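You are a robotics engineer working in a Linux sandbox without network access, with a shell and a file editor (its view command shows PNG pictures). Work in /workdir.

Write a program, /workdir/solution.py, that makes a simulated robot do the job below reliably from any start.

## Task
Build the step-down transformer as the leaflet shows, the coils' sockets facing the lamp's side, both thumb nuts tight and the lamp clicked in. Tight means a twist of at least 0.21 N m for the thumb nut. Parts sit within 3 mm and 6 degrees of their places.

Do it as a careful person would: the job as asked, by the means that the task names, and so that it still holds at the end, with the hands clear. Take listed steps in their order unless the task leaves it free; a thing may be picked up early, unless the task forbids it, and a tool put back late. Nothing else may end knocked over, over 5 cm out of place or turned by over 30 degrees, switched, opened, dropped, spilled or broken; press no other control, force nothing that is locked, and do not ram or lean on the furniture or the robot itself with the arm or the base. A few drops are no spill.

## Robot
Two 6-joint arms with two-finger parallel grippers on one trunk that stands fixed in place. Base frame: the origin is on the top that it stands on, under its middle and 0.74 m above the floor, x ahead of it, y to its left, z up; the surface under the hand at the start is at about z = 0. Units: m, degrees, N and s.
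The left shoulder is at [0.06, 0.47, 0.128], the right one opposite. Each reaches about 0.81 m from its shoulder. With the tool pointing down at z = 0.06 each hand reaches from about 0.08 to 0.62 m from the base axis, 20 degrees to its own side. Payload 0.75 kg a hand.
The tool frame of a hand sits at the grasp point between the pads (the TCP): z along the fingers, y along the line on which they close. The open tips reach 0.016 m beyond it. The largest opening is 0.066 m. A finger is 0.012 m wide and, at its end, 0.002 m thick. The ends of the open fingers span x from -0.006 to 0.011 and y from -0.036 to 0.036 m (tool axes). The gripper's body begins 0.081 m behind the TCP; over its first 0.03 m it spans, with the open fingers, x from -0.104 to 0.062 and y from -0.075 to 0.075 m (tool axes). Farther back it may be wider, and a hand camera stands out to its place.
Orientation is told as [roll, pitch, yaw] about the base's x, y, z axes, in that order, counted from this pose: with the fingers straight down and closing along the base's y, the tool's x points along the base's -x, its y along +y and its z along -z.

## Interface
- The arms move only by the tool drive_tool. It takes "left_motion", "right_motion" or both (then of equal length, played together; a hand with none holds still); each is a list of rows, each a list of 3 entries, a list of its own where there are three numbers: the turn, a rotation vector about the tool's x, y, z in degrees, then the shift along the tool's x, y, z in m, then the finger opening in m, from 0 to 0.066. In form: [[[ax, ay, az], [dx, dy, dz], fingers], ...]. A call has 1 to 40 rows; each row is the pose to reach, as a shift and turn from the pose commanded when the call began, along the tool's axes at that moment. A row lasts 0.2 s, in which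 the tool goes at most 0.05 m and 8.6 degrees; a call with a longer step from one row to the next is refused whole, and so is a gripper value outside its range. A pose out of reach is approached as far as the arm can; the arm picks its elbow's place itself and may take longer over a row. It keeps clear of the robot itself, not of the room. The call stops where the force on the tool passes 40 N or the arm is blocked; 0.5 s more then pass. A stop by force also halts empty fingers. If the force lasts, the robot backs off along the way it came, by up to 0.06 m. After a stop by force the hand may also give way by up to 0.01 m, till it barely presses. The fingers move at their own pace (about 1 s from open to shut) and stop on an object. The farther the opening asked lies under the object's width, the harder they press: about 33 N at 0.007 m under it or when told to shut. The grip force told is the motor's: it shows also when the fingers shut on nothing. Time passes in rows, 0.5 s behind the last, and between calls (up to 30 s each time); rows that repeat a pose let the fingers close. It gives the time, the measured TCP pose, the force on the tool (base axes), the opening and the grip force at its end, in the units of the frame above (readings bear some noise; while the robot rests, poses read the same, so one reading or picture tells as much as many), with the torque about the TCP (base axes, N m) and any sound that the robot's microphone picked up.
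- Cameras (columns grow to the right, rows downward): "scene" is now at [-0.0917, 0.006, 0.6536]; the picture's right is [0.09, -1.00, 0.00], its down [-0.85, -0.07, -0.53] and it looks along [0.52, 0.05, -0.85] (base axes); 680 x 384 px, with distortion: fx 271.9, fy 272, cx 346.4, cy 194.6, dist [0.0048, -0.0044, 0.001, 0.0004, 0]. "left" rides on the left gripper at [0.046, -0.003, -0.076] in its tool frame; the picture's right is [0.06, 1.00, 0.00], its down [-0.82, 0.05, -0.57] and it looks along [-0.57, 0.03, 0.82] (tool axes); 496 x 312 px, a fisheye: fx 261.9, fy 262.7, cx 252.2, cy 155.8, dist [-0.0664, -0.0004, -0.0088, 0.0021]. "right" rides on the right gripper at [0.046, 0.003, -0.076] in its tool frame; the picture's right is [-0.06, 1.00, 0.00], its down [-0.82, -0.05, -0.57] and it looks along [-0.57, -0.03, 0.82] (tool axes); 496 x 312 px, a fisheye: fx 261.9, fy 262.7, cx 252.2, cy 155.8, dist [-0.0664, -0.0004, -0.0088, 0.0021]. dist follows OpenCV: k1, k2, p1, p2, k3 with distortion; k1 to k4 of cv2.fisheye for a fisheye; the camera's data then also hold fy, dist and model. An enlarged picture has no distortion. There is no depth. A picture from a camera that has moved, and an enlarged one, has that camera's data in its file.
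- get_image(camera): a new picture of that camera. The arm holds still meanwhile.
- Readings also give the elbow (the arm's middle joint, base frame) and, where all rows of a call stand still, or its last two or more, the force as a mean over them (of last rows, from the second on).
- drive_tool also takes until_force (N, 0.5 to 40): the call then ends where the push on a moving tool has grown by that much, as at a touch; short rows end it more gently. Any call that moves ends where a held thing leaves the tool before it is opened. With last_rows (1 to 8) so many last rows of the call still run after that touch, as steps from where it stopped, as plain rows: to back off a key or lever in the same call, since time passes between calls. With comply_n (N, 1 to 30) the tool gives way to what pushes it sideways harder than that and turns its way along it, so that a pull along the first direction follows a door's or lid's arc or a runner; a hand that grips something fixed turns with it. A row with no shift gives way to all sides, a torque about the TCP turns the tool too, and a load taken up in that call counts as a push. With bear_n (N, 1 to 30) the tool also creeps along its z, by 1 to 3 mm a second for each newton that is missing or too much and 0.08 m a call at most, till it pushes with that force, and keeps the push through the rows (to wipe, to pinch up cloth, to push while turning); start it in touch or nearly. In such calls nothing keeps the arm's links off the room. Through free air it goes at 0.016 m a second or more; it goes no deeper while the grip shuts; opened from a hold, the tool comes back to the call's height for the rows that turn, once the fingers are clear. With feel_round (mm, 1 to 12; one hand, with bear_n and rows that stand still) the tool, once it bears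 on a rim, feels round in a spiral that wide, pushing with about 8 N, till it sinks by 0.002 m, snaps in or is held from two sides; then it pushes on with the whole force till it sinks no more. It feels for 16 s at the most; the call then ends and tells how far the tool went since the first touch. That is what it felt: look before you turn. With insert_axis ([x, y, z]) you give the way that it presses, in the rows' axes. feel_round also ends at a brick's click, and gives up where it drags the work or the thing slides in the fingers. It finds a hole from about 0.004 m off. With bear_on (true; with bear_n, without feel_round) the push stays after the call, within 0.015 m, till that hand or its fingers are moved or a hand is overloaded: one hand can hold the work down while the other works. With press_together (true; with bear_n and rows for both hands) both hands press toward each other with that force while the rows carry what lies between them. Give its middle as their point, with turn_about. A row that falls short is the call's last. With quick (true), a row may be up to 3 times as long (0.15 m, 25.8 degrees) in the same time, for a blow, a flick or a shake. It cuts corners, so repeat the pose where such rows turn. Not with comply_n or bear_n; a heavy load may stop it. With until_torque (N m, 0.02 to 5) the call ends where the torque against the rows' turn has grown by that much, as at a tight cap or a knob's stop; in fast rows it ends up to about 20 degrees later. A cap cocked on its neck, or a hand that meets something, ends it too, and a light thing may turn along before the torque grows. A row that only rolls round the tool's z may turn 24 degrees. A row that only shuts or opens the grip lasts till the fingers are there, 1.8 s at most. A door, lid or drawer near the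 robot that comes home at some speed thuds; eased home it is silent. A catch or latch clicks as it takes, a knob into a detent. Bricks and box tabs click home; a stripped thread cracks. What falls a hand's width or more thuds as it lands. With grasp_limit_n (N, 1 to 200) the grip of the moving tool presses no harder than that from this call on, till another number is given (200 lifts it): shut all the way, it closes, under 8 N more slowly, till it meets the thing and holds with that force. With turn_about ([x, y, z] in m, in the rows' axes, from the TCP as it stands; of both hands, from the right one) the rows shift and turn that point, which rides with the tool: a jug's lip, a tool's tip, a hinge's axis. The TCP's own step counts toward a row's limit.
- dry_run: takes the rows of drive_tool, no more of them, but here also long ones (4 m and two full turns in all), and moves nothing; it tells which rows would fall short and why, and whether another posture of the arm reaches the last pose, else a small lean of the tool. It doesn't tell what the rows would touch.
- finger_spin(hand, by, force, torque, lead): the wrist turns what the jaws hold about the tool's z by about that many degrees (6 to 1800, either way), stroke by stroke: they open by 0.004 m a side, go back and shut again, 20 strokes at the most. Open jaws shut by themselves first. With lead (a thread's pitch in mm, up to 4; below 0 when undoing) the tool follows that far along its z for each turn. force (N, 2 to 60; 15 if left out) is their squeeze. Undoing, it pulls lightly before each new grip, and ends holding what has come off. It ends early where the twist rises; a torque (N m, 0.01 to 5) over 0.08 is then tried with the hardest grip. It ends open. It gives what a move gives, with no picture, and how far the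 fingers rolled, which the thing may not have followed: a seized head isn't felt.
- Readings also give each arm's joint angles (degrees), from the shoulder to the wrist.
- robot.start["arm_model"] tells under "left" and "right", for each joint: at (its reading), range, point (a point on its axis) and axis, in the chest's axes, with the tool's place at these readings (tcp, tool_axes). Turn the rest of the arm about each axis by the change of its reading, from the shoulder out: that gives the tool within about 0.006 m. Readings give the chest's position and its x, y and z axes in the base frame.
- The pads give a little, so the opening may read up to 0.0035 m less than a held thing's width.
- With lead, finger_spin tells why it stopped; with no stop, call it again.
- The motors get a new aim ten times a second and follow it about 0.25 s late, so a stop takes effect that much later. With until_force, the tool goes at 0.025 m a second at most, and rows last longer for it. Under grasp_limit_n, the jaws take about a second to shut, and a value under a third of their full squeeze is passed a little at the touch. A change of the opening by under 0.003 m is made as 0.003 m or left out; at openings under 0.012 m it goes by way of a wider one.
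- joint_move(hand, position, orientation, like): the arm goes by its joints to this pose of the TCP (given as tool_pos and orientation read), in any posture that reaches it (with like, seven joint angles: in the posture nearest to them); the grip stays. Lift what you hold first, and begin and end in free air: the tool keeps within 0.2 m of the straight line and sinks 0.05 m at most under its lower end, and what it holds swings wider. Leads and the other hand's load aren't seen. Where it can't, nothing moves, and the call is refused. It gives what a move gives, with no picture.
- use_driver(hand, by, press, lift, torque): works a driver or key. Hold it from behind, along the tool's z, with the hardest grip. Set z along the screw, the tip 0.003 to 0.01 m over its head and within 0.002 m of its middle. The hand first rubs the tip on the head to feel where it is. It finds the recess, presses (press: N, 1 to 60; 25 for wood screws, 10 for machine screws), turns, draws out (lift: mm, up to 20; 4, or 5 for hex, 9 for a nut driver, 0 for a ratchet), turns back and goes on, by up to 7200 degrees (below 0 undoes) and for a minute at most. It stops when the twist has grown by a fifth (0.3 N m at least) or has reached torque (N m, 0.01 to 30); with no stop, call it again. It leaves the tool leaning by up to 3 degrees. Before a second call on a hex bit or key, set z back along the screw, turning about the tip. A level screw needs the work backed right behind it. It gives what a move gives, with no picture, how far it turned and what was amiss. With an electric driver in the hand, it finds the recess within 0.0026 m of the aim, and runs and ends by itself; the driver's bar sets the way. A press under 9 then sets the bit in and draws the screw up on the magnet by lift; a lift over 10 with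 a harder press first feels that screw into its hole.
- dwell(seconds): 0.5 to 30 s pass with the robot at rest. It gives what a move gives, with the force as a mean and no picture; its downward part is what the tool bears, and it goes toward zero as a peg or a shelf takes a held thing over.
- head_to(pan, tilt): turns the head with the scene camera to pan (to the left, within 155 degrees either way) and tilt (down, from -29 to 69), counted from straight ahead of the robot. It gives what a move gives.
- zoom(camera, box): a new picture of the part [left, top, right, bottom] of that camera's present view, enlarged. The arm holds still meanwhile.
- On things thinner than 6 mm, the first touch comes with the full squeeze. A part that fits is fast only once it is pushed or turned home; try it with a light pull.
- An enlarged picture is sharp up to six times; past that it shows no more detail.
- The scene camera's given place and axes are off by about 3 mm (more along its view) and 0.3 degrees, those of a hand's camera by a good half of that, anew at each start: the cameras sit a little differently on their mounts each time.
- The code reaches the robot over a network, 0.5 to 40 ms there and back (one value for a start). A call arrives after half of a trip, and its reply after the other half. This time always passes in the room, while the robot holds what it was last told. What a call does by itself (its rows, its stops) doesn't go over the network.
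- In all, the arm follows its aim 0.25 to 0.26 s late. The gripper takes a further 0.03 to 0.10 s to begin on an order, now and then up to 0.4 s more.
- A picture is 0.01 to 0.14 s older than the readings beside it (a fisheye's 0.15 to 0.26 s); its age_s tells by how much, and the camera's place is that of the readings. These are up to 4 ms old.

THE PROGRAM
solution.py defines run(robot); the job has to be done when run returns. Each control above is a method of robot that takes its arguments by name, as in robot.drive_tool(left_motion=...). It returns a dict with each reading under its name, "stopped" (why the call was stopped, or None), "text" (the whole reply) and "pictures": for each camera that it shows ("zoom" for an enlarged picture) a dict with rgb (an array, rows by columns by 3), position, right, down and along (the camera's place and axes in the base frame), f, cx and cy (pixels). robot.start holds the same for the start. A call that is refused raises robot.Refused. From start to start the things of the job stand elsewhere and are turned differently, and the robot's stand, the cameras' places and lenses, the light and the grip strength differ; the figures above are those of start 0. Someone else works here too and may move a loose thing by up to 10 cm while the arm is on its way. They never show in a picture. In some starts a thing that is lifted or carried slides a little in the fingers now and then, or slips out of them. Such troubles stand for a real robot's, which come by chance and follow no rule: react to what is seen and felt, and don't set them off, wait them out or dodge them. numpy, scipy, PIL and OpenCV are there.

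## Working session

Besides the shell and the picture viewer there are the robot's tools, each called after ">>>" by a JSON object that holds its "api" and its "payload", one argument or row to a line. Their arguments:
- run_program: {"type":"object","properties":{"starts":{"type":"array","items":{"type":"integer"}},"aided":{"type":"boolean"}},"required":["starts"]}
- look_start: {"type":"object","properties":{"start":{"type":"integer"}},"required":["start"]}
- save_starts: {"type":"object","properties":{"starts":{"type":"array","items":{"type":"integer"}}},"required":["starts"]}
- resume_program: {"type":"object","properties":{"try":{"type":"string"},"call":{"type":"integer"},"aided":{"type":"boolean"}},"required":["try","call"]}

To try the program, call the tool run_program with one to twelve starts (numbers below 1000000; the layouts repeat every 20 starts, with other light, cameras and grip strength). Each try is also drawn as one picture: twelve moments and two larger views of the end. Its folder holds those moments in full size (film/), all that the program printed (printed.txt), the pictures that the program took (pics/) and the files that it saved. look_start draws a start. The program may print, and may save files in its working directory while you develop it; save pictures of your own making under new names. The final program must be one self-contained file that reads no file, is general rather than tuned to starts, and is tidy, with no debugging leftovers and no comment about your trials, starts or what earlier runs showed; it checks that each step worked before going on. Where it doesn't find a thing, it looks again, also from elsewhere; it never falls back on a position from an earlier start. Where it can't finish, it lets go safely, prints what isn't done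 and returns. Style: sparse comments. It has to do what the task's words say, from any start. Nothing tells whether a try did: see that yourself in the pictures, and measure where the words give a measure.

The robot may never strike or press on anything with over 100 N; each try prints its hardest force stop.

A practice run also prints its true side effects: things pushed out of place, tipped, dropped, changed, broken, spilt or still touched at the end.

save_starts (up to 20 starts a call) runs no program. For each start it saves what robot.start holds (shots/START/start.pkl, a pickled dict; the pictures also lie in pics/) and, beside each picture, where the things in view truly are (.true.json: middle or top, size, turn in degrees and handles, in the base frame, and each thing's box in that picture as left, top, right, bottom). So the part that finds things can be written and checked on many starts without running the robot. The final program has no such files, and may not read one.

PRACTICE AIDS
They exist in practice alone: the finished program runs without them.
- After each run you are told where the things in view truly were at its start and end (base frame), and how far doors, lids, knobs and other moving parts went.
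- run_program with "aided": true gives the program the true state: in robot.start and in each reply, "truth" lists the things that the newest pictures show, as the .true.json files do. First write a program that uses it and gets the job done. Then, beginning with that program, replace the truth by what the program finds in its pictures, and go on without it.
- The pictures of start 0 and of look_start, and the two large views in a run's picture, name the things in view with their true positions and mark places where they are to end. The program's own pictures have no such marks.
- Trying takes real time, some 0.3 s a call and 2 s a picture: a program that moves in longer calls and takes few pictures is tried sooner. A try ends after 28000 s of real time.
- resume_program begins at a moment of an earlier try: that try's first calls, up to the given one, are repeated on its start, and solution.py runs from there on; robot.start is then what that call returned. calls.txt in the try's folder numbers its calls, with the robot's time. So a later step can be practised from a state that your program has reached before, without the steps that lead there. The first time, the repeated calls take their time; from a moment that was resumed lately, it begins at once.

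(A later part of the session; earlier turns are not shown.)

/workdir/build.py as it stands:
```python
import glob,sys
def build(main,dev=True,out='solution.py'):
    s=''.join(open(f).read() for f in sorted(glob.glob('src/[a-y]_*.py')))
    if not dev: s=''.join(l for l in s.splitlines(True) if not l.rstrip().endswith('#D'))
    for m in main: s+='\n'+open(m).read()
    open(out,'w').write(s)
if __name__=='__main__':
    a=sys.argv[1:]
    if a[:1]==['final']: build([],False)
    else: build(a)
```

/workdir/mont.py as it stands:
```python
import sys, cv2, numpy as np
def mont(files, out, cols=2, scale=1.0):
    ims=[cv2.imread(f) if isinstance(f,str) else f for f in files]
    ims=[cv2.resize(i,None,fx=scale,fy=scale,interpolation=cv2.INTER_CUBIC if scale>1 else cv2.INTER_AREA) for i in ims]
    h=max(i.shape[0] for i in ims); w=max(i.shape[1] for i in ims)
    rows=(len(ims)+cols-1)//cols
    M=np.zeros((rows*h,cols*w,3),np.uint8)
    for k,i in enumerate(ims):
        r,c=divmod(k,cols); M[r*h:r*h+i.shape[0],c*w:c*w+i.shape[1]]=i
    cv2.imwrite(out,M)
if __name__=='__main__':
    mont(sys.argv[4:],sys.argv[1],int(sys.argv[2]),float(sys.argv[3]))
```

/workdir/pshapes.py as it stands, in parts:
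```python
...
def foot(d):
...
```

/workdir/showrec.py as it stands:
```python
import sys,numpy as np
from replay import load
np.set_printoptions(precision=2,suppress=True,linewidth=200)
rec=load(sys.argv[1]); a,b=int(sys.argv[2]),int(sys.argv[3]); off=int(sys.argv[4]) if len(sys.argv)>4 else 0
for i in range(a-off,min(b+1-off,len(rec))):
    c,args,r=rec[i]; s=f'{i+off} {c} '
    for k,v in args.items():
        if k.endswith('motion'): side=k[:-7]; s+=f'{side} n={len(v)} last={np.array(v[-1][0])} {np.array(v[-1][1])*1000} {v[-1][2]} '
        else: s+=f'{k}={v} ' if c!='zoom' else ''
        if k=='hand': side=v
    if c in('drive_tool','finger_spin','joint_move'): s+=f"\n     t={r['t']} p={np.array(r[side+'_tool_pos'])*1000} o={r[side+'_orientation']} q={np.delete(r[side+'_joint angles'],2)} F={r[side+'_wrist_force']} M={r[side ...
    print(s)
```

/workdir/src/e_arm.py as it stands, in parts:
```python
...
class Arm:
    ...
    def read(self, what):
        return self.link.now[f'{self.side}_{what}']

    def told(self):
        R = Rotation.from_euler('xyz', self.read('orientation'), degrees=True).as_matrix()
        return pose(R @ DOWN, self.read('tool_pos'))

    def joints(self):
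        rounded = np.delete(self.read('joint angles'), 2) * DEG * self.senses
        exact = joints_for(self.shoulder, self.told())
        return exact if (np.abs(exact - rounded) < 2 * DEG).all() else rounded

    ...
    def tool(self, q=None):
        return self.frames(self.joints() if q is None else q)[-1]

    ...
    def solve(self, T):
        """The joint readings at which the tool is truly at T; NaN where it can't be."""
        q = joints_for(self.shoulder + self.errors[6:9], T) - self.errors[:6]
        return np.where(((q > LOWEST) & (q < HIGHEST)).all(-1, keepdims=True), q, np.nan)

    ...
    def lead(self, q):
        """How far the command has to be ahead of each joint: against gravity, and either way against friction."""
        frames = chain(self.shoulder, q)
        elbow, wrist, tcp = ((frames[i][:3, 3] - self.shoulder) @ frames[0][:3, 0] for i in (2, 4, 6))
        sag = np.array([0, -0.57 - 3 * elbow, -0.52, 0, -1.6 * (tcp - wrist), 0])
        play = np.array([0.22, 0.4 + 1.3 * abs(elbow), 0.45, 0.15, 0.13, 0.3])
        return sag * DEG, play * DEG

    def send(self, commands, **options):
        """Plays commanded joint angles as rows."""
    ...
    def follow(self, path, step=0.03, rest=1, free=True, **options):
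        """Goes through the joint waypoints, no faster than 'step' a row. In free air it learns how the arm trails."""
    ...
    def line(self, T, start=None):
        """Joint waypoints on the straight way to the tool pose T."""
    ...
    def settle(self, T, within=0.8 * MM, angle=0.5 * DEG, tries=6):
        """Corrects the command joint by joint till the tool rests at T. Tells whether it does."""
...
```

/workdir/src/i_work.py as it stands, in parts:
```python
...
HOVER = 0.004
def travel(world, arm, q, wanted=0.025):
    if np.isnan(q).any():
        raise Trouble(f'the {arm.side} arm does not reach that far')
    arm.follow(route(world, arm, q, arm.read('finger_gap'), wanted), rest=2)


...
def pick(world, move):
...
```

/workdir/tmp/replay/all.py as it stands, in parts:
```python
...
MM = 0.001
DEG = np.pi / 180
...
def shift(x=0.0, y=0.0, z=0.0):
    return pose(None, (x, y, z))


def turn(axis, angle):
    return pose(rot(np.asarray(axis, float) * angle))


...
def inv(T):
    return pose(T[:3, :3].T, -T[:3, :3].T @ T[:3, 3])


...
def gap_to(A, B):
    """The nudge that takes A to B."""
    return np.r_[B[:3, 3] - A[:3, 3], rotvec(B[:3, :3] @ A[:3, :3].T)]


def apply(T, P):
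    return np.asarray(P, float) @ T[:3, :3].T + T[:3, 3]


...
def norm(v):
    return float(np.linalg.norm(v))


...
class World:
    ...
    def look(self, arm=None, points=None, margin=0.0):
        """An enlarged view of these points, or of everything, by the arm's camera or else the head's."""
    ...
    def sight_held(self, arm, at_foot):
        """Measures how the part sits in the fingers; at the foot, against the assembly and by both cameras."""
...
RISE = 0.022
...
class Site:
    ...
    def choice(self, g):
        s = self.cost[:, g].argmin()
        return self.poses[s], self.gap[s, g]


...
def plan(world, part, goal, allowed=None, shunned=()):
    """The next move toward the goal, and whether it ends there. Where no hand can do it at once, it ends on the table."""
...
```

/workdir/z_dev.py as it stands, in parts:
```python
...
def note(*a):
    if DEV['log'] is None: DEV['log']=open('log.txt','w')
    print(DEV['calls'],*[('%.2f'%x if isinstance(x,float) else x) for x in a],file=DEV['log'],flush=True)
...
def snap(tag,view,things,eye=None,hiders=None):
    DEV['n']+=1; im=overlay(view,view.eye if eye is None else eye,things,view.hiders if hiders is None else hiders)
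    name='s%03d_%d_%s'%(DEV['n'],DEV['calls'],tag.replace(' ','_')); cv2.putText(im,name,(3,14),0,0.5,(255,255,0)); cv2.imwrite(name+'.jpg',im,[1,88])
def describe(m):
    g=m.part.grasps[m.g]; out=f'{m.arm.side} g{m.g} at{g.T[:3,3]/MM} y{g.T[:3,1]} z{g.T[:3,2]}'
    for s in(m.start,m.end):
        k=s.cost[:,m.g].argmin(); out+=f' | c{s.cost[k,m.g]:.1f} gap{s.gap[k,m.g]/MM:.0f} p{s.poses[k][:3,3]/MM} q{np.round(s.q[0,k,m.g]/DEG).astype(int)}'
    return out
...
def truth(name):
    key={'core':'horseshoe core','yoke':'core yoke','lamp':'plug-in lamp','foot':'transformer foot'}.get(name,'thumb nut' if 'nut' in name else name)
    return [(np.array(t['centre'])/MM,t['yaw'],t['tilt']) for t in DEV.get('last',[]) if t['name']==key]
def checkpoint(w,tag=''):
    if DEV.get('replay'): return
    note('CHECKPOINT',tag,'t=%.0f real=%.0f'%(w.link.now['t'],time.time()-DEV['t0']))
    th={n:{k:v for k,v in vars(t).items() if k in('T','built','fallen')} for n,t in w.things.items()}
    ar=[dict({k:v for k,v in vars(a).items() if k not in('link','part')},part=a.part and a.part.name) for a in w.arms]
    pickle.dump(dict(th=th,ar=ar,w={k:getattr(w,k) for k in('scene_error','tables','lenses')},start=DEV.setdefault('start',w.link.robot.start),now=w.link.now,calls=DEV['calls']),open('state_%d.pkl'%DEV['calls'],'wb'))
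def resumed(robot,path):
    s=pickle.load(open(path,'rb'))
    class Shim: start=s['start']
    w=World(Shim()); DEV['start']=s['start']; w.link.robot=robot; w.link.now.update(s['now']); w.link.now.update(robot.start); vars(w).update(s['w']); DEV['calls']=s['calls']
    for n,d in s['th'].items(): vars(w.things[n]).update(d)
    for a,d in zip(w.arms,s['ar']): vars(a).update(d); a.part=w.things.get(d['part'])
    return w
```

View /workdir/runs/014_start5/film.png

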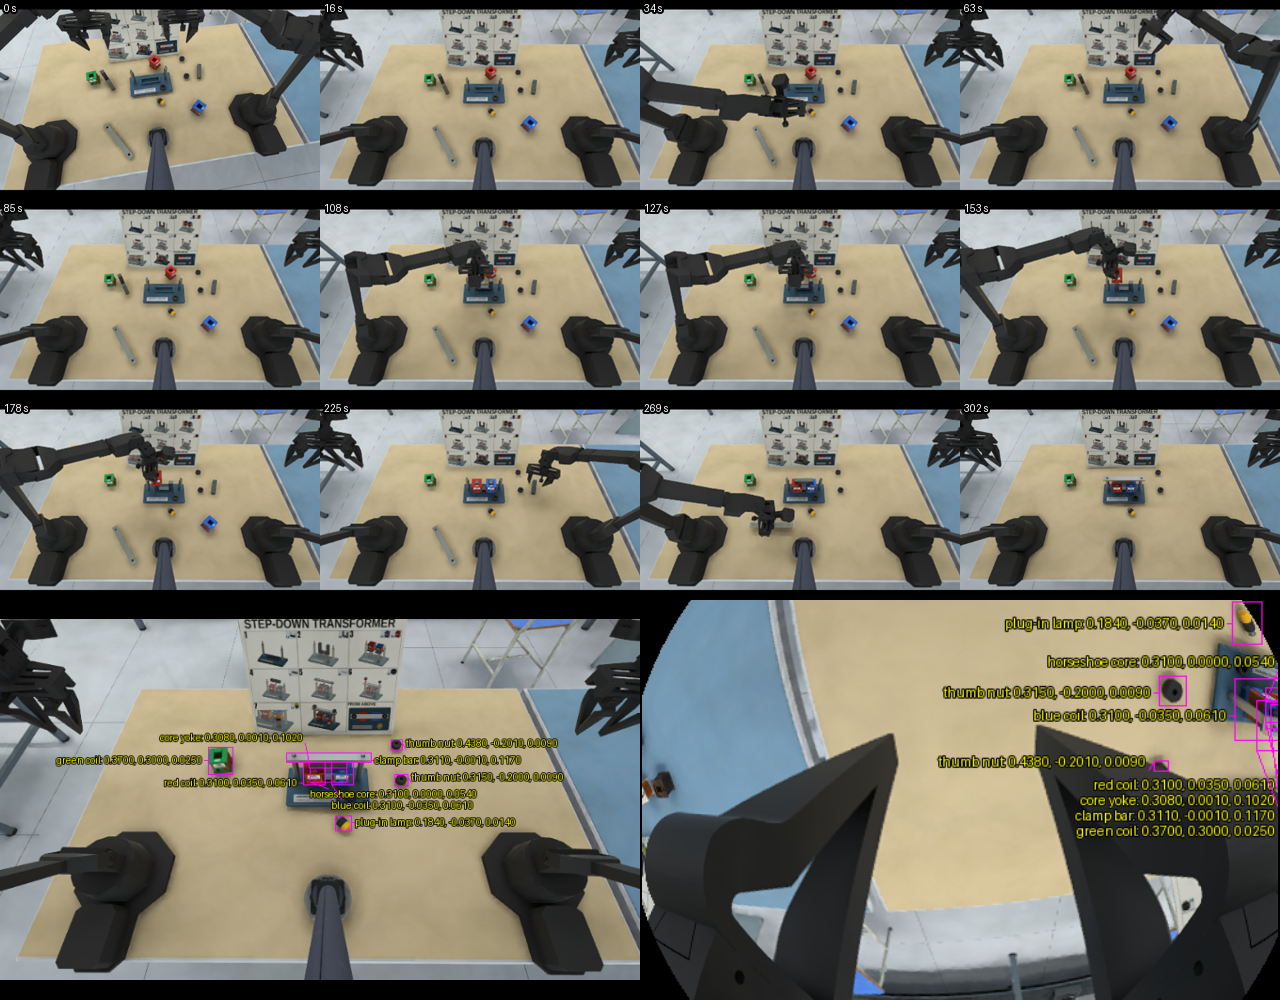

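```bash
cd /workdir
cat > e8.py <<'E'
HOME={'first thumb nut':shift(-.082,.015,.122),'second thumb nut':shift(.082,.015,.122),'lamp':shift(.06,-.037,.0164)}
def run(robot):
    w=resumed(robot,'/workdir/runs/014_start5/state_250.pkl')
    try:
        n='second thumb nut'; p=w.things[n]
        m,final,c=plan(w,p,w.foot.T@HOME[n],[g.T[2,2]<-0.999 for g in p.grasps]); note('PLAN',n,final,c,describe(m))
        pick(w,m); arm=m.arm; goal,gap=m.end.choice(m.g)
        at=lambda h: shift(z=h)@goal@inv(arm.grip)
        miss=lambda: gap_to(goal,arm.tool()@arm.grip)/U
        travel(w,arm,arm.solve(at(p.depth+RISE))); w.sight_held(arm,True)
        arm.follow(arm.line(at(p.depth+0.007)),0.008); arm.settle(at(p.depth+HOVER),1.2*MM,0.7*DEG,3); w.sight_held(arm,True)
        arm.settle(at(p.depth+HOVER),0.6*MM,0.4*DEG); checkpoint(w,'hover')
        arm.follow(arm.line(at(p.depth-0.005)),0.002,free=False); note('touch',miss(),arm.read('wrist_force'))
        w.sight_held(arm,True); checkpoint(w,'touch')
        for by in (360,720,1800,1800):
            r=w.link('finger_spin',hand=arm.side,by=by,lead=1.25,torque=0.35); note('spin',by,miss(),arm.read('finger_gap'),arm.read('wrist_force'),arm.read('wrist_torque'),r['t'],[k for k in r if not k.startswith(('left','right'))])
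            v=w.look(None,apply(goal,p.shape.corners),0.03); snap('spin',v,[(p.shape,goal)]); note(truth(n))
            v=w.look(arm,apply(goal,p.shape.corners),0.02); snap('spin',v,[(p.shape,goal)])
    except Exception: note(traceback.format_exc())
    checkpoint(w,'END')
E
python3 build.py z_dev.py e8.py
```

```text
(no output)
```

>>> {"api": "resume_program", "payload": {
  "try": "014_start5",
  "call": 250,
  "aided": true
}}

```text
start 5: the program ran to its end; ended at 358 s after 35 calls; force stops 0; side effects: none; picture: runs/015_start5/film.png
truly, at the start (base frame, m): horseshoe core middle [0.333, 0.218, 0.038], turned 27.0 degrees; red coil middle [0.422, -0.038, 0.025], turned -49.0 degrees; blue coil middle [0.116, -0.211, 0.025], turned -48.0 degrees; core yoke middle [0.334, -0.277, 0.01], turned 165.0 degrees; clamp bar middle [0.025, 0.181, 0.005], turned 35.0 degrees; thumb nut middle [0.438, -0.201, 0.009], turned -112.0 degrees; thumb nut middle [0.315, -0.2, 0.009], turned 138.0 degrees; plug-in lamp middle [0.184, -0.037, 0.014], turned -136.0 degrees; transformer foot middle [0.295, 0.0, 0.066], turned -90.0 degrees; green coil middle [0.37, 0.3, 0.025], turned -82.0 degrees; leaflet middle [0.579, 0.013, 0.133], turned -90.0 degrees
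truly, at the end (base frame, m): horseshoe core middle [0.31, 0.0, 0.054], turned -90.0 degrees; red coil middle [0.31, 0.035, 0.061], turned -90.0 degrees; blue coil middle [0.31, -0.035, 0.061], turned -90.0 degrees; core yoke middle [0.308, 0.001, 0.102], turned -90.0 degrees; clamp bar middle [0.311, -0.001, 0.117], turned 90.0 degrees; thumb nut middle [0.317, -0.206, 0.027], turned 83.0 degrees; thumb nut middle [0.315, -0.2, 0.009], turned 138.0 degrees; plug-in lamp middle [0.184, -0.037, 0.014], turned -136.0 degrees; transformer foot middle [0.295, 0.0, 0.066], turned -90.0 degrees; leaflet middle [0.579, 0.013, 0.133], turned -90.0 degrees; green coil middle [0.37, 0.3, 0.025], turned -82.0 degrees
```

```bash
cd /workdir && cat > lg.sh <<'E'
#!/bin/bash
# lg.sh run [from-regex]: compact log
sed -n "/${2:-.}/,\$p" runs/$1*/log.txt | cut -c1-${W:-230} | grep -v "^[0-9]* route" | awk '!($2=="held" && $1==last){print} {last=($2=="held")?$1:-1}' | sed 's/\[(array(//; s/   */ /g'
E
chmod +x lg.sh; W=600 ./lg.sh 015; R=runs/015_start5; python3 mont.py tmp/m.png 5 0.6 $(ls $R/s0*.jpg | head -25)
```

```text
250 PLAN second thumb nut True 0.00 right g0 at[ 0. 0. 21.] y[ 0. -1. 0.] z[ 0. 0. -1.] | c0.0 gap52 p[ 438.1 -203.8 -0. ] q[ 36 30 88 -2 63 -35] | c0.0 gap52 p[310.7 -84.5 122. ] q[ 58 22 76 -2 83 -34]
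253 part second thumb nut 0.60 [ 0.9 1.3 -1.2 -0.1 0.1 -0. ] [ 438., -201., 9.]), -112.0, 0), (array([ 315., -200., 9.]), 138.0, 0)]
254 settle [ 1. 0.1 -4.4 -0.2 0.1 -0. ]
255 settle [ 0.3 0.3 -1.6 0.1 -0. -0.1]
256 closed 28.40 33.20 [-0.3 0.5 1.2 0. 0. 0. ]
257 lifted [-0.1 0.1 -0. 0.1 -0.1 -0.1] [0.6, 1.9, -4.5]
258 held second thumb nut [ 72.7 189.8 0. 0. 0. 0. 0. 0. ] grip [ 0.2 -0.1 -0.5 -0.1 0.1 -0. ] arm [ 0. -0. 0. 0. 0. 0.] [ 438., -200., 29.]), -112.0, 0), (array([ 315., -200., 9.]), 138.0, 0)]
261 held second thumb nut [ 83. 90.1 86.2 238.7 14.4 20. 93.4 128.8] grip [-0.2 -0.1 0.5 0. -0.2 -0. ] arm [-0.7 -0.1 0.2 -0.1 -0.2 -0. ] [309., -83., 162.]), -91.0, 0), (array([ 315., -200., 9.]), 138.0, 0)]
262 settle [ 0.3 0.4 -2.7 0.1 -0.1 -0.1]
263 settle [-0.2 -0.4 0.8 -0.1 0.1 -0.1]
265 held second thumb nut [ 80.8 90. 85. 241.4 10.4 18.6 89.7 143.2] grip [ 0. -0.1 -0.1 -0.3 0.2 -0. ] arm [-0.9 -0.8 2.1 -0. -0.2 -0. ] [311., -83., 145.]), -91.0, 0), (array([ 315., -200., 9.]), 138.0, 0)]
265 settle [-0.1 0.5 -1.4 0.1 -0. -0.1]
266 settle [-0.2 0.6 -0.6 -0.1 0.1 -0.1]
267 settle [-1. -0.5 -1.5 -0.1 0.1 -0.1]
268 settle [-0.5 0.5 0.9 0.2 -0. -0.1]
269 settle [ 0.1 1.2 0.2 0.3 -0.2 -0.1]
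270 settle [-0.3 0.1 -0. -0. -0. -0.1]
270 CHECKPOINT hover t=325 real=177
271 touch [ 1.4 1.3 11.1 0.6 -0.4 0. ] [-0.7, -1.8, 8.7]
273 held second thumb nut [ 77. 86.4 85. 237.2 9.4 18.1 88.5 142.5] grip [-0.5 0.4 1.3 0. 1.4 0. ] arm [-0.8 0.2 0.5 -0.2 -0.3 -0. ] [312., -81., 141.]), -91.0, 1), (array([ 315., -200., 9.]), 138.0, 0)]
273 CHECKPOINT touch t=327 real=181
274 STOPPED finger_spin the grip shut on nothing
274 TEXT finger_spin heard: thud / fingers rolled: 190.0 / strokes: 2 / stopped: the grip shut on nothing
274 spin 360 [ 3.3 -7.4 5.8 0.3 7.1 -177.7] 0.00 [-1.4, -3.1, -0.4] [0.05, -0.09, -0.03] 351.20 ['stopped', 'text', 't', 'chest position', 'chest axes', 'head pan, tilt', 'heard', 'fingers rolled', 'strokes', 'truth', 'pictures']
275 [ 317., -206., 27.]), 83.0, 0), (array([ 315., -200., 9.]), 138.0, 0)]
277 STOPPED finger_spin the jaws are shut, and hold nothing
277 TEXT finger_spin fingers rolled: 0.0 / strokes: 0 / stopped: the jaws are shut, and hold nothing
277 spin 720 [ 3.3 -7.3 5.8 0.3 7.1 -177.7] 0.00 [-2.3, -2.8, -1.4] [0.09, -0.09, -0.03] 353.40 ['stopped', 'text', 't', 'chest position', 'chest axes', 'head pan, tilt', 'fingers rolled', 'strokes', 'truth', 'pictures']
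278 [ 317., -206., 27.]), 83.0, 0), (array([ 315., -200., 9.]), 138.0, 0)]
280 STOPPED finger_spin the jaws are shut, and hold nothing
280 TEXT finger_spin fingers rolled: 0.0 / strokes: 0 / stopped: the jaws are shut, and hold nothing
280 spin 1800 [ 3.3 -7.2 5.8 0.3 7.1 -177.7] 0.00 [-1.3, -2.3, -0.7] [0.0, -0.06, -0.01] 355.50 ['stopped', 'text', 't', 'chest position', 'chest axes', 'head pan, tilt', 'fingers rolled', 'strokes', 'truth', 'pictures']
281 [ 317., -206., 27.]), 83.0, 0), (array([ 315., -200., 9.]), 138.0, 0)]
283 STOPPED finger_spin the jaws are shut, and hold nothing
283 TEXT finger_spin fingers rolled: 0.0 / strokes: 0 / stopped: the jaws are shut, and hold nothing
283 spin 1800 [ 3.3 -7.2 5.8 0.3 7.1 -177.7] 0.00 [-1.2, -1.4, 0.3] [0.02, -0.06, -0.02] 357.60 ['stopped', 'text', 't', 'chest position', 'chest axes', 'head pan, tilt', 'fingers rolled', 'strokes', 'truth', 'pictures']
284 [ 317., -206., 27.]), 83.0, 0), (array([ 315., -200., 9.]), 138.0, 0)]
285 CHECKPOINT END t=358 real=202
```

View /workdir/tmp/m.png

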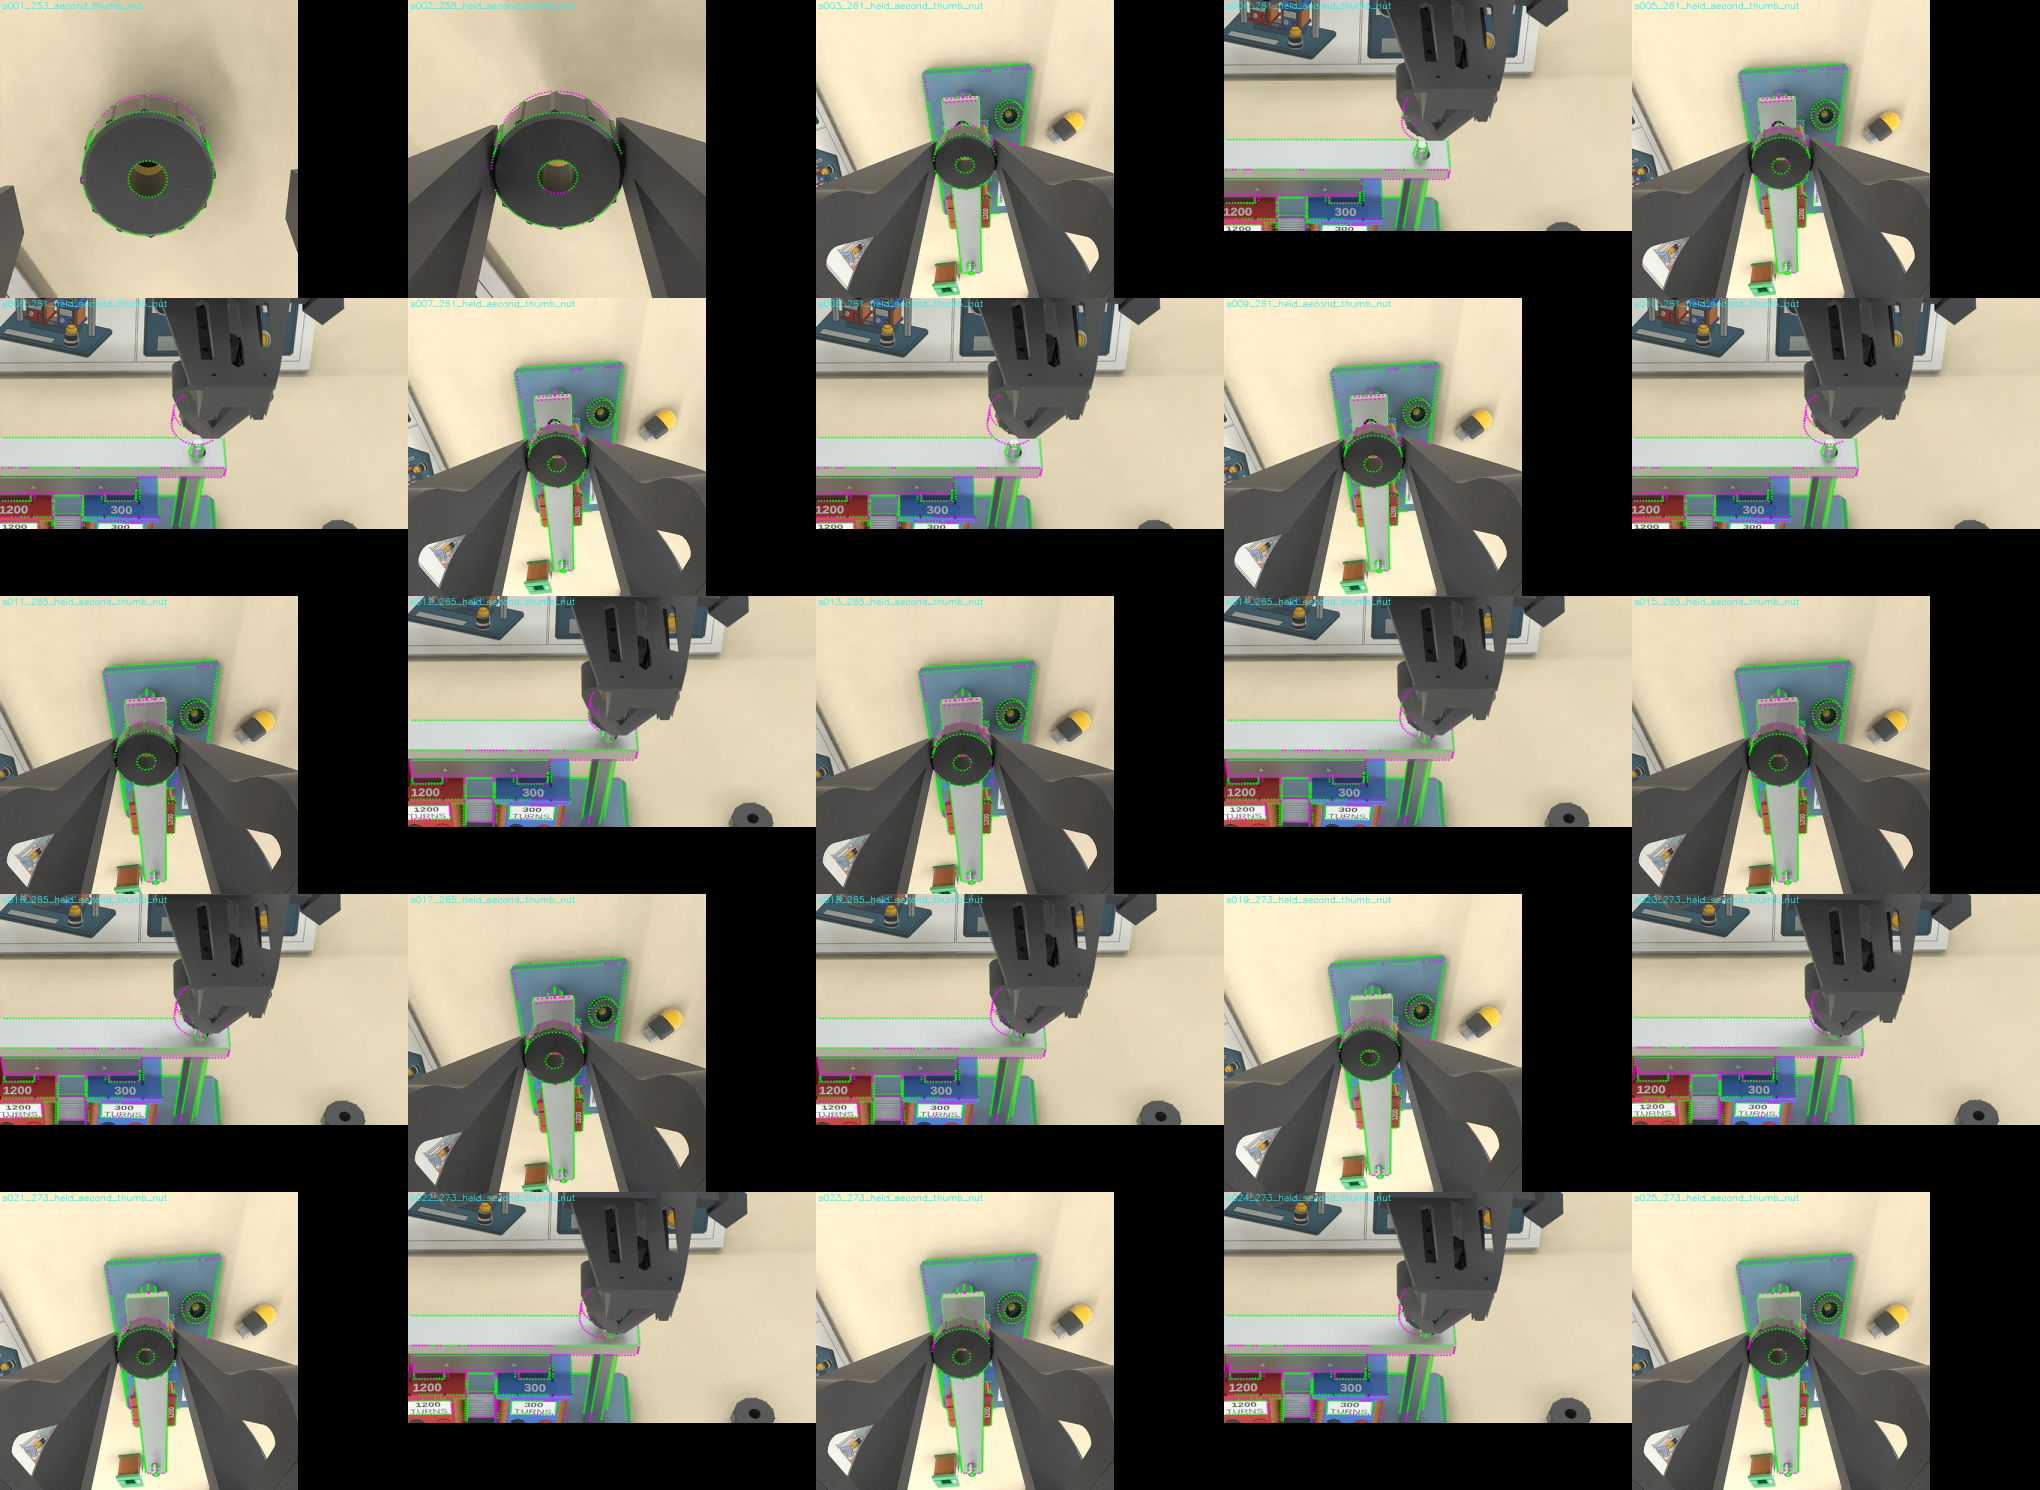

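```bash
cd /workdir && python3 showrec.py runs/015_start5 269 275 250 | cut -c1-250
cat > e8.py <<'E'
HOME={'first thumb nut':shift(-.082,.015,.122),'second thumb nut':shift(.082,.015,.122),'lamp':shift(.06,-.037,.0164)}
def run(robot):
    w=resumed(robot,'/workdir/runs/015_start5/state_273.pkl')
    try:
        n='second thumb nut'; p=w.things[n]; arm=w.arms[1]; goal=w.foot.T@HOME[n]; goal=min((goal@S for S in p.turns),key=lambda G:norm(gap_to(G,arm.tool()@arm.grip)[3:]))
        at=lambda h: shift(z=h)@goal@inv(arm.grip)
        miss=lambda: gap_to(goal,arm.tool()@arm.grip)/U
        def show(tag):
            v=w.look(arm,apply(goal,p.shape.corners),0.02); snap(tag,v,[(p.shape,goal)]); note(tag,miss(),arm.joints()/DEG,arm.read('finger_gap'),arm.read('wrist_force'),arm.read('wrist_torque'),w.link.now['t'],truth(n)[:1])
        note([t for t in w.link.now['truth'] if 'nut' in t['name']][:1])
        r=w.link('drive_tool',right_motion=[[[0,0,0],[0,0,0],0.0]]*2,bear_n=8,feel_round=4,insert_axis=(-arm.aim[2,:3]).tolist()); show('feel')
        checkpoint(w,'felt')
        for by in (30,60,120,360,1800,1800):
            r=w.link('finger_spin',hand=arm.side,by=by,lead=1.25,torque=0.35); show('spin%d'%by)
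            if 'nothing' in (r['stopped'] or ''): break
    except Exception: note(traceback.format_exc())
    checkpoint(w,'END')
E
python3 build.py z_dev.py e8.py
```

```text
269 drive_tool right n=1 last=[ 0.25 -0.36 -0.02] [-1.27 -0.65 -2.98] 0.0 
     t=324.6 p=[312.8 -82.6 155.2] o=[-1.1, 1.8, 92.6] q=[ 57.7  21.9  73.7  -2.   85.3 -34.7] F=[-1.1, -2.2, -2.7] M=[0.05, 0.0, 0.04] gap=0.0284 None
270 drive_tool right n=1 last=[ 0.23 -0.34 -0.05] [-1.29 -0.35 -0.33] 0.0 
     t=325.3 p=[313.2 -81.5 155.4] o=[-1.3, 1.5, 92.6] q=[ 57.7  21.9  73.7  -2.   85.  -34.7] F=[1.3, 0.8, -2.2] M=[-0.04, 0.01, 0.06] gap=0.0284 None
271 drive_tool right n=6 last=[-0.94  1.35  0.37] [ 1.72  0.28 21.24] 0.0 
     t=327.0 p=[314.1 -80.3 152.5] o=[-1.8, 0.9, 92.6] q=[ 57.7  21.6  74.7  -2.   83.4 -34.7] F=[-0.7, -1.8, 8.7] M=[-0.1, -0.01, 0.11] gap=0.0284 None
272 zoom 
273 zoom 
274 finger_spin hand=right by=360 lead=1.25 torque=0.35 
     t=351.2 p=[314.4 -89.6 150.5] o=[1.5, -1.5, -85.2] q=[ 57.1  20.5  76.8  -2.1  82.9 142.5] F=[-1.4, -3.1, -0.4] M=[0.05, -0.09, -0.03] gap=0.0 the grip shut on nothing
275 zoom 
```

>>> {"api": "resume_program", "payload": {
  "try": "015_start5",
  "call": 273,
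  "aided": true
}}

```text
start 5: the program ran to its end; ended at 619 s after 14 calls; force stops 0; side effects: none; picture: runs/016_start5/film.png
truly, at the start (base frame, m): horseshoe core middle [0.333, 0.218, 0.038], turned 27.0 degrees; red coil middle [0.422, -0.038, 0.025], turned -49.0 degrees; blue coil middle [0.116, -0.211, 0.025], turned -48.0 degrees; core yoke middle [0.334, -0.277, 0.01], turned 165.0 degrees; clamp bar middle [0.025, 0.181, 0.005], turned 35.0 degrees; thumb nut middle [0.438, -0.201, 0.009], turned -112.0 degrees; thumb nut middle [0.315, -0.2, 0.009], turned 138.0 degrees; plug-in lamp middle [0.184, -0.037, 0.014], turned -136.0 degrees; transformer foot middle [0.295, 0.0, 0.066], turned -90.0 degrees; green coil middle [0.37, 0.3, 0.025], turned -82.0 degrees; leaflet middle [0.579, 0.013, 0.133], turned -90.0 degrees
truly, at the end (base frame, m): horseshoe core middle [0.31, 0.0, 0.054], turned -90.0 degrees; red coil middle [0.31, 0.035, 0.061], turned -90.0 degrees; blue coil middle [0.31, -0.035, 0.061], turned -90.0 degrees; core yoke middle [0.308, 0.0, 0.102], turned -90.0 degrees; clamp bar middle [0.31, 0.001, 0.117], turned 89.0 degrees; thumb nut middle [0.31, -0.082, 0.138], turned 31.0 degrees; thumb nut middle [0.315, -0.2, 0.009], turned 138.0 degrees; plug-in lamp middle [0.184, -0.037, 0.014], turned -136.0 degrees; transformer foot middle [0.295, 0.0, 0.066], turned -90.0 degrees; leaflet middle [0.579, 0.013, 0.133], turned -90.0 degrees; green coil middle [0.37, 0.3, 0.025], turned -82.0 degrees
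```

```bash
cd /workdir && W=600 ./lg.sh 016; R=runs/016_start5; python3 mont.py tmp/m.png 4 0.7 $(ls $R/s0*.jpg | head -25)
```

```text
273 [{'name': 'thumb nut', 'centre': [0.312, -0.081, 0.141], 'size': [0.03, 0.03, 0.018], 'yaw': -91.0, 'tilt': 1, 'foot_top_z': [0.132, 0.151]}]
274 TEXT drive_tool the right tool went since the first touch: [-0.0022, -0.0011, -0.003]
275 feel [-0.5 1.9 5.1 -2.5 -0.4 0.5] [ 57.7 20.7 76.6 -1.5 81.6 -35.3] 0.03 [0.3, 2.9, 13.3] [-0.12, 0.13, 0.04] 343.90 [310., -82., 139.]), -90.0, 0)]
275 CHECKPOINT felt t=344 real=33
276 TEXT finger_spin fingers rolled: 30.0 / strokes: 1
277 spin30 [ -0.4 -1.9 -4.1 -3.4 1.7 -30. ] [57.3 21.2 77.6 -1.3 81.4 -5.1] 0.04 [-0.4, 1.0, 2.3] [-0.04, 0.07, 0.06] 349.10 [310., -82., 138.]), -120.0, 0)]
278 TEXT finger_spin fingers rolled: 60.0 / strokes: 1
279 spin60 [ -0.8 -1.8 -6.9 -3.5 4.2 -90. ] [57.5 21.6 77.6 -1.3 81.5 55.1] 0.04 [-2.7, -4.0, 0.3] [0.07, 0.03, 0.08] 355.90 [310., -82., 138.]), -180.0, 0)]
280 STOPPED finger_spin the arm has no room for the strokes
280 TEXT finger_spin fingers rolled: 102.0 / strokes: 5 / stopped: the arm has no room for the strokes
281 spin120 [ -2.1 1.2 -24.5 0.4 -4.9 155.5] [ 57.8 23.6 77.8 -1.1 80.3 169.7] 0.03 [-0.3, 1.1, 3.1] [-0.02, 0.15, 0.52] 433.60 [310., -82., 138.]), 91.0, 0)]
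282 TEXT finger_spin fingers rolled: 3.0 / strokes: 3
283 spin360 [ -0.8 0.5 -36.7 1. -3.4 150.4] [ 57.5 25. 77.9 -0.8 79.9 174.3] 0.07 [1.4, 1.0, 1.2] [-0.09, -0.01, 0.09] 496.60 [310., -82., 138.]), 91.0, 0)]
284 STOPPED finger_spin the force on the tool changed by as much as was asked; the commanded pose is now the measured one
284 TEXT finger_spin stopped: the force on the tool changed by as much as was asked; the commanded pose is now the measured one / fingers rolled: 1.0 / strokes: 1
285 spin1800 [ -1.3 3. -6.6 -7.1 3.7 -62.5] [57.6 24.9 72.3 -0.9 86.6 27.7] 0.07 [-4.6, -6.1, -2.2] [0.06, -0.06, -0.01] 544.30 [310., -82., 138.]), 91.0, 0)]
286 TEXT finger_spin fingers rolled: 61.0 / strokes: 3
287 spin1800 [ 1.7 -0.8 -6. 2. -1.8 149.1] [ 57. 25.1 72. -0.4 87.1 175.3] 0.07 [0.7, 1.1, 0.2] [0.0, -0.08, 0.06] 618.70 [310., -82., 138.]), 31.0, 0)]
287 CHECKPOINT END t=619 real=180
```

View /workdir/tmp/m.png

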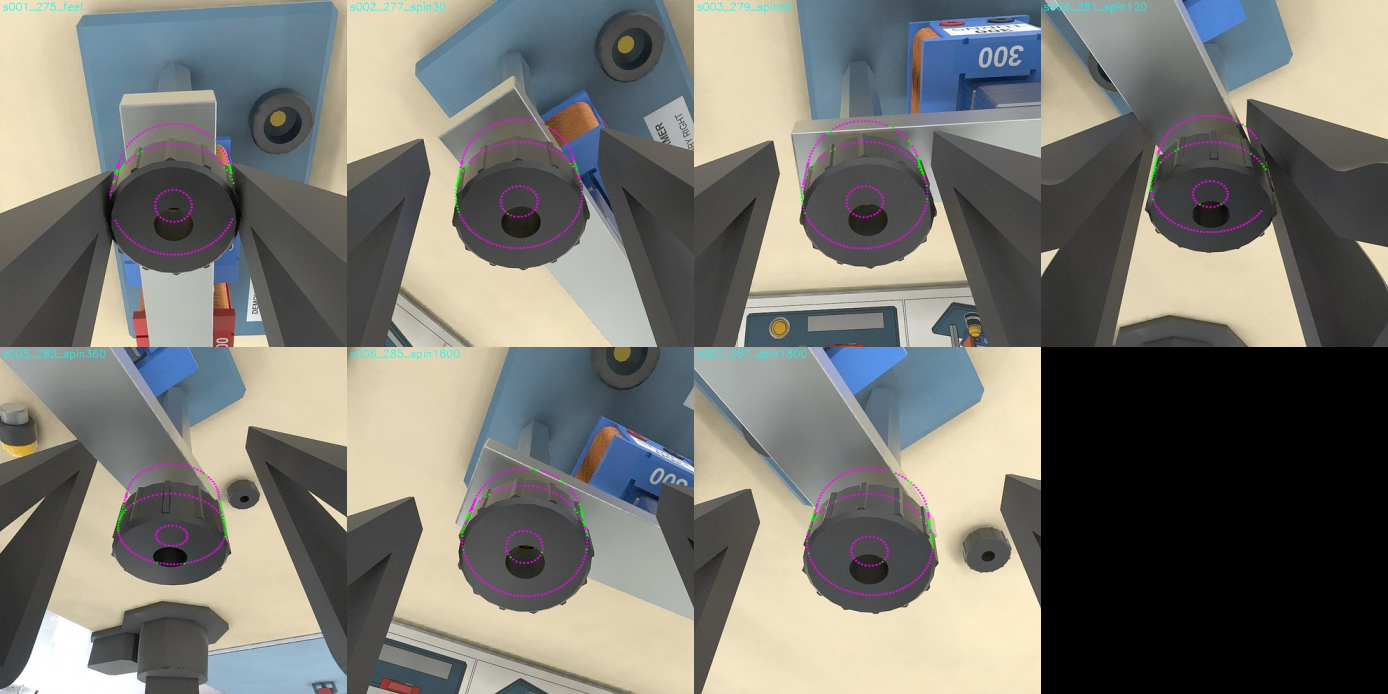

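```bash
cd /workdir
cat > e8.py <<'E'
HOME={'first thumb nut':shift(-.082,.015,.122),'second thumb nut':shift(.082,.015,.122),'lamp':shift(.06,-.037,.0164)}
def roll(arm,rows,**o):
    r=arm.link('drive_tool',**{arm.side+'_motion':[[[0,0,float(a)],[0,0,0],float(g)] for a,g in rows]},**o)
    arm.gap=rows[-1][1]; arm.aim=arm.told() if r['stopped'] else arm.aim@turn(Z,rows[-1][0]*DEG); return r
def wiggle(arm,T,radius,turns=3,per=6):
    q=arm.solve(T); sag,play=arm.lead(q); way=np.sign(arm.solve(shift(z=-0.01)@T)-q)*(np.abs(arm.solve(shift(z=-0.01)@T)-q)>0.1*DEG)
    k=np.arange(1,turns*per+1); r=radius*np.minimum(1,np.minimum(k/per,(k[-1]-k)/(per/2))); a=k*2*np.pi/per
    arm.send([arm.solve(shift(x,y)@T)+sag+arm.slack+way*play for x,y in zip(r*np.cos(a),r*np.sin(a))])
def run(robot):
    w=resumed(robot,'/workdir/runs/015_start5/state_270.pkl')
    try:
        n='second thumb nut'; p=w.things[n]; arm=w.arms[1]; goal=w.foot.T@HOME[n]
        roll(arm,[(-24*i,0) for i in range(1,5)])
        goal=min((goal@S for S in p.turns),key=lambda G:norm(gap_to(G,arm.tool()@arm.grip)[3:]))
        at=lambda h,x=0,y=0: shift(x,y,h)@goal@inv(arm.grip)
        miss=lambda: gap_to(goal,arm.tool()@arm.grip)/U
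        def show(tag):
            w.look(arm,apply(goal,p.shape.corners),0.02); note(tag,miss(),arm.read('wrist_force'),arm.read('wrist_torque'),truth(n)[:1])
        arm.settle(at(p.depth+HOVER),1.2*MM,0.7*DEG,3); w.sight_held(arm,True)
        for radius,push in ((4,3),(6,3),(6,6)):
          for x,y in ((2,0),(0,2),(-2,0),(0,-2)):
            x*=MM; y*=MM
            arm.follow(arm.line(at(p.depth+0.008,x,y)),0.005); arm.follow(arm.line(at(p.depth+0.003,x,y)),0.005); arm.settle(at(p.depth+0.003,x,y),0.8*MM,0.5*DEG,2)
            arm.follow(arm.line(at(p.depth-push*MM,x,y)),0.002,free=False); show('touch %d %d'%(radius,push))
            wiggle(arm,at(p.depth-push*MM,x,y),radius*MM); show('   wiggled')
    except Exception: note(traceback.format_exc())
    checkpoint(w,'END')
E
python3 build.py z_dev.py e8.py
```

```text
(no output)
```

>>> {"api": "resume_program", "payload": {
  "try": "015_start5",
  "call": 270,
  "aided": true
}}

```text
start 5: the program ran to its end; ended at 431 s after 87 calls; force stops 0; side effects: trafo nut is still touched; picture: runs/017_start5/film.png
truly, at the start (base frame, m): horseshoe core middle [0.333, 0.218, 0.038], turned 27.0 degrees; red coil middle [0.422, -0.038, 0.025], turned -49.0 degrees; blue coil middle [0.116, -0.211, 0.025], turned -48.0 degrees; core yoke middle [0.334, -0.277, 0.01], turned 165.0 degrees; clamp bar middle [0.025, 0.181, 0.005], turned 35.0 degrees; thumb nut middle [0.438, -0.201, 0.009], turned -112.0 degrees; thumb nut middle [0.315, -0.2, 0.009], turned 138.0 degrees; plug-in lamp middle [0.184, -0.037, 0.014], turned -136.0 degrees; transformer foot middle [0.295, 0.0, 0.066], turned -90.0 degrees; green coil middle [0.37, 0.3, 0.025], turned -82.0 degrees; leaflet middle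 [0.579, 0.013, 0.133], turned -90.0 degrees
truly, at the end (base frame, m): horseshoe core middle [0.309, -0.002, 0.054], turned -91.0 degrees; red coil middle [0.31, 0.033, 0.061], turned -91.0 degrees; blue coil middle [0.309, -0.037, 0.061], turned -91.0 degrees; core yoke middle [0.307, -0.002, 0.102], turned -90.0 degrees; clamp bar middle [0.31, -0.004, 0.117], turned 89.0 degrees; thumb nut middle [0.308, -0.084, 0.139], turned -12.0 degrees; thumb nut middle [0.315, -0.2, 0.009], turned 138.0 degrees; plug-in lamp middle [0.184, -0.037, 0.014], turned -136.0 degrees; transformer foot middle [0.294, -0.002, 0.066], turned -91.0 degrees; leaflet middle [0.579, 0.013, 0.133], turned -90.0 degrees; green coil middle [0.37, 0.3, 0.025], turned -82.0 degrees
```

```bash
cd /workdir && ./lg.sh 017 | grep -v settle
```

```text
274 held second thumb nut [ 75.2 87. 84.1 190.3 68.6 6.1 85.5 139.2] grip [-0.1 0.3 0.5 0.3 2.4 0. ] arm [ 0.4 0.5 0.8 0.2 -0.1 0. ] [310., -82., 143.]), -1.0, 0), (array([ 315., -200., 9.]), 138.0, 0)]
279 touch 4 3 [ 1.6 0.7 8.7 0.2 -0. 0.2] [-1.7, -1.9, 4.0] [0.06, -0.14, -0.13] [310., -82., 139.]), -1.0, 0)]
281 wiggled [1.6 0.7 8.3 0.2 0.1 0.1] [-3.4, -4.2, 2.6] [0.11, -0.08, -0.01] [310., -82., 139.]), -1.0, 0)]
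286 touch 4 3 [ 0.2 1.9 11.2 0.4 -0.2 -0.1] [3.0, 2.8, 9.7] [-0.13, 0.15, -0.09] [309., -81., 141.]), -2.0, 1)]
288 wiggled [ 0.5 2.4 11.2 0.4 -0.4 -0.1] [0.1, 0.8, 7.8] [-0.09, 0.1, 0.01] [309., -80., 141.]), -2.0, 1)]
292 touch 4 3 [-1.7 0.4 10.9 0.1 -0.1 -0.1] [3.2, 3.8, 7.4] [-0.17, 0.05, 0.04] [307., -82., 141.]), -2.0, 1)]
294 wiggled [-1.7 0.6 10.9 0.6 -0.4 0.1] [-3.6, -4.5, 4.6] [0.1, -0.07, -0.04] [307., -82., 141.]), -2.0, 1)]
299 touch 4 3 [-0.3 -1.4 11. 0.4 -0.1 0.1] [3.4, 5.2, 8.1] [-0.1, 0.02, -0.08] [308., -84., 141.]), -1.0, 1)]
301 wiggled [-0.4 -1.4 11. 0.7 -0.3 -0.1] [-2.5, -3.1, 4.8] [0.16, -0.09, -0.04] [308., -84., 141.]), -2.0, 1)]
305 touch 6 3 [ 1.5 0.8 8.5 0.3 -0.1 0.2] [2.3, 5.0, 9.7] [-0.31, 0.14, 0.13] [310., -82., 139.]), -2.0, 0)]
307 wiggled [ 1.5 0.9 7.6 0.6 -0.2 -0.2] [-3.1, -3.7, 0.7] [0.13, -0.09, -0.07] [310., -82., 139.]), -3.0, 0)]
313 touch 6 3 [-0.3 1.9 10.3 0.2 0.1 -0.1] [1.8, 2.5, 12.4] [-0.18, 0.14, -0.11] [308., -81., 141.]), -3.0, 0)]
315 wiggled [-0.1 2.5 10.4 0.7 -0.4 -0.1] [-3.2, -4.2, 4.2] [0.1, -0.06, -0.03] [308., -80., 141.]), -3.0, 1)]
319 touch 6 3 [-1.9 -0.3 10.5 0.2 -0. -0.2] [-0.7, -1.2, 6.4] [-0.04, -0.03, -0.03] [306., -83., 141.]), -3.0, 0)]
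321 wiggled [-1.4 0.5 10.3 0.8 -0.4 -0.1] [-2.6, -3.6, 4.8] [0.1, -0.09, -0.07] [307., -82., 141.]), -3.0, 1)]
325 touch 6 3 [-0.3 -1.5 10.5 0.3 -0. -0. ] [-0.1, 1.3, 9.3] [-0.08, 0.07, -0.07] [308., -84., 141.]), -3.0, 0)]
327 wiggled [ 1.3 0.6 6.8 1. -0.3 -0.1] [-0.3, -0.6, 1.0] [0.25, -0.18, -0.08] [310., -82., 139.]), -2.0, 0)]
331 touch 6 6 [ 1.6 0.7 7. 0.6 -0.2 0.2] [3.8, 6.2, 6.5] [-0.26, 0.13, 0.14] [310., -82., 139.]), -3.0, 0)]
333 wiggled [ 1.5 0.6 6.1 0.8 -0.4 -0.2] [-2.0, -1.3, 1.6] [0.03, -0.03, -0.06] [310., -82., 139.]), -3.0, 0)]
339 touch 6 6 [ 1.5 0.7 6.6 0.1 -0.5 -0.1] [10.7, 11.8, -9.2] [-0.19, 0.12, 0.01] [310., -82., 139.]), -4.0, 0)]
341 wiggled [ 1.5 0.5 7.3 0.6 -0.8 -0.4] [-0.3, -2.2, -10.0] [-0.05, -0.12, -0.07] [310., -82., 139.]), -5.0, 0)]
347 touch 6 6 [-2.5 -1.3 12.2 0.1 -0.3 -0.1] [-1.3, -0.1, 1.6] [-0.63, 0.23, -0.01] [306., -84., 139.]), -10.0, 0)]
349 wiggled [-1.9 -1.2 12.8 1. -0.7 -0.3] [-6.1, -11.9, -6.9] [-0.23, -0.02, -0.06] [307., -84., 139.]), -11.0, 0)]
355 touch 6 6 [-0.9 -1.5 13.3 0.3 -0.1 0.2] [-0.8, 1.4, 3.0] [-0.54, 0.34, 0.06] [308., -84., 139.]), -11.0, 0)]
357 wiggled [ 0.1 -1.4 13.8 0.8 -0.7 -0.1] [-5.7, -6.9, -5.4] [-0.24, 0.04, -0.07] [308., -84., 139.]), -12.0, 0)]
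357 CHECKPOINT END t=431 real=131
```

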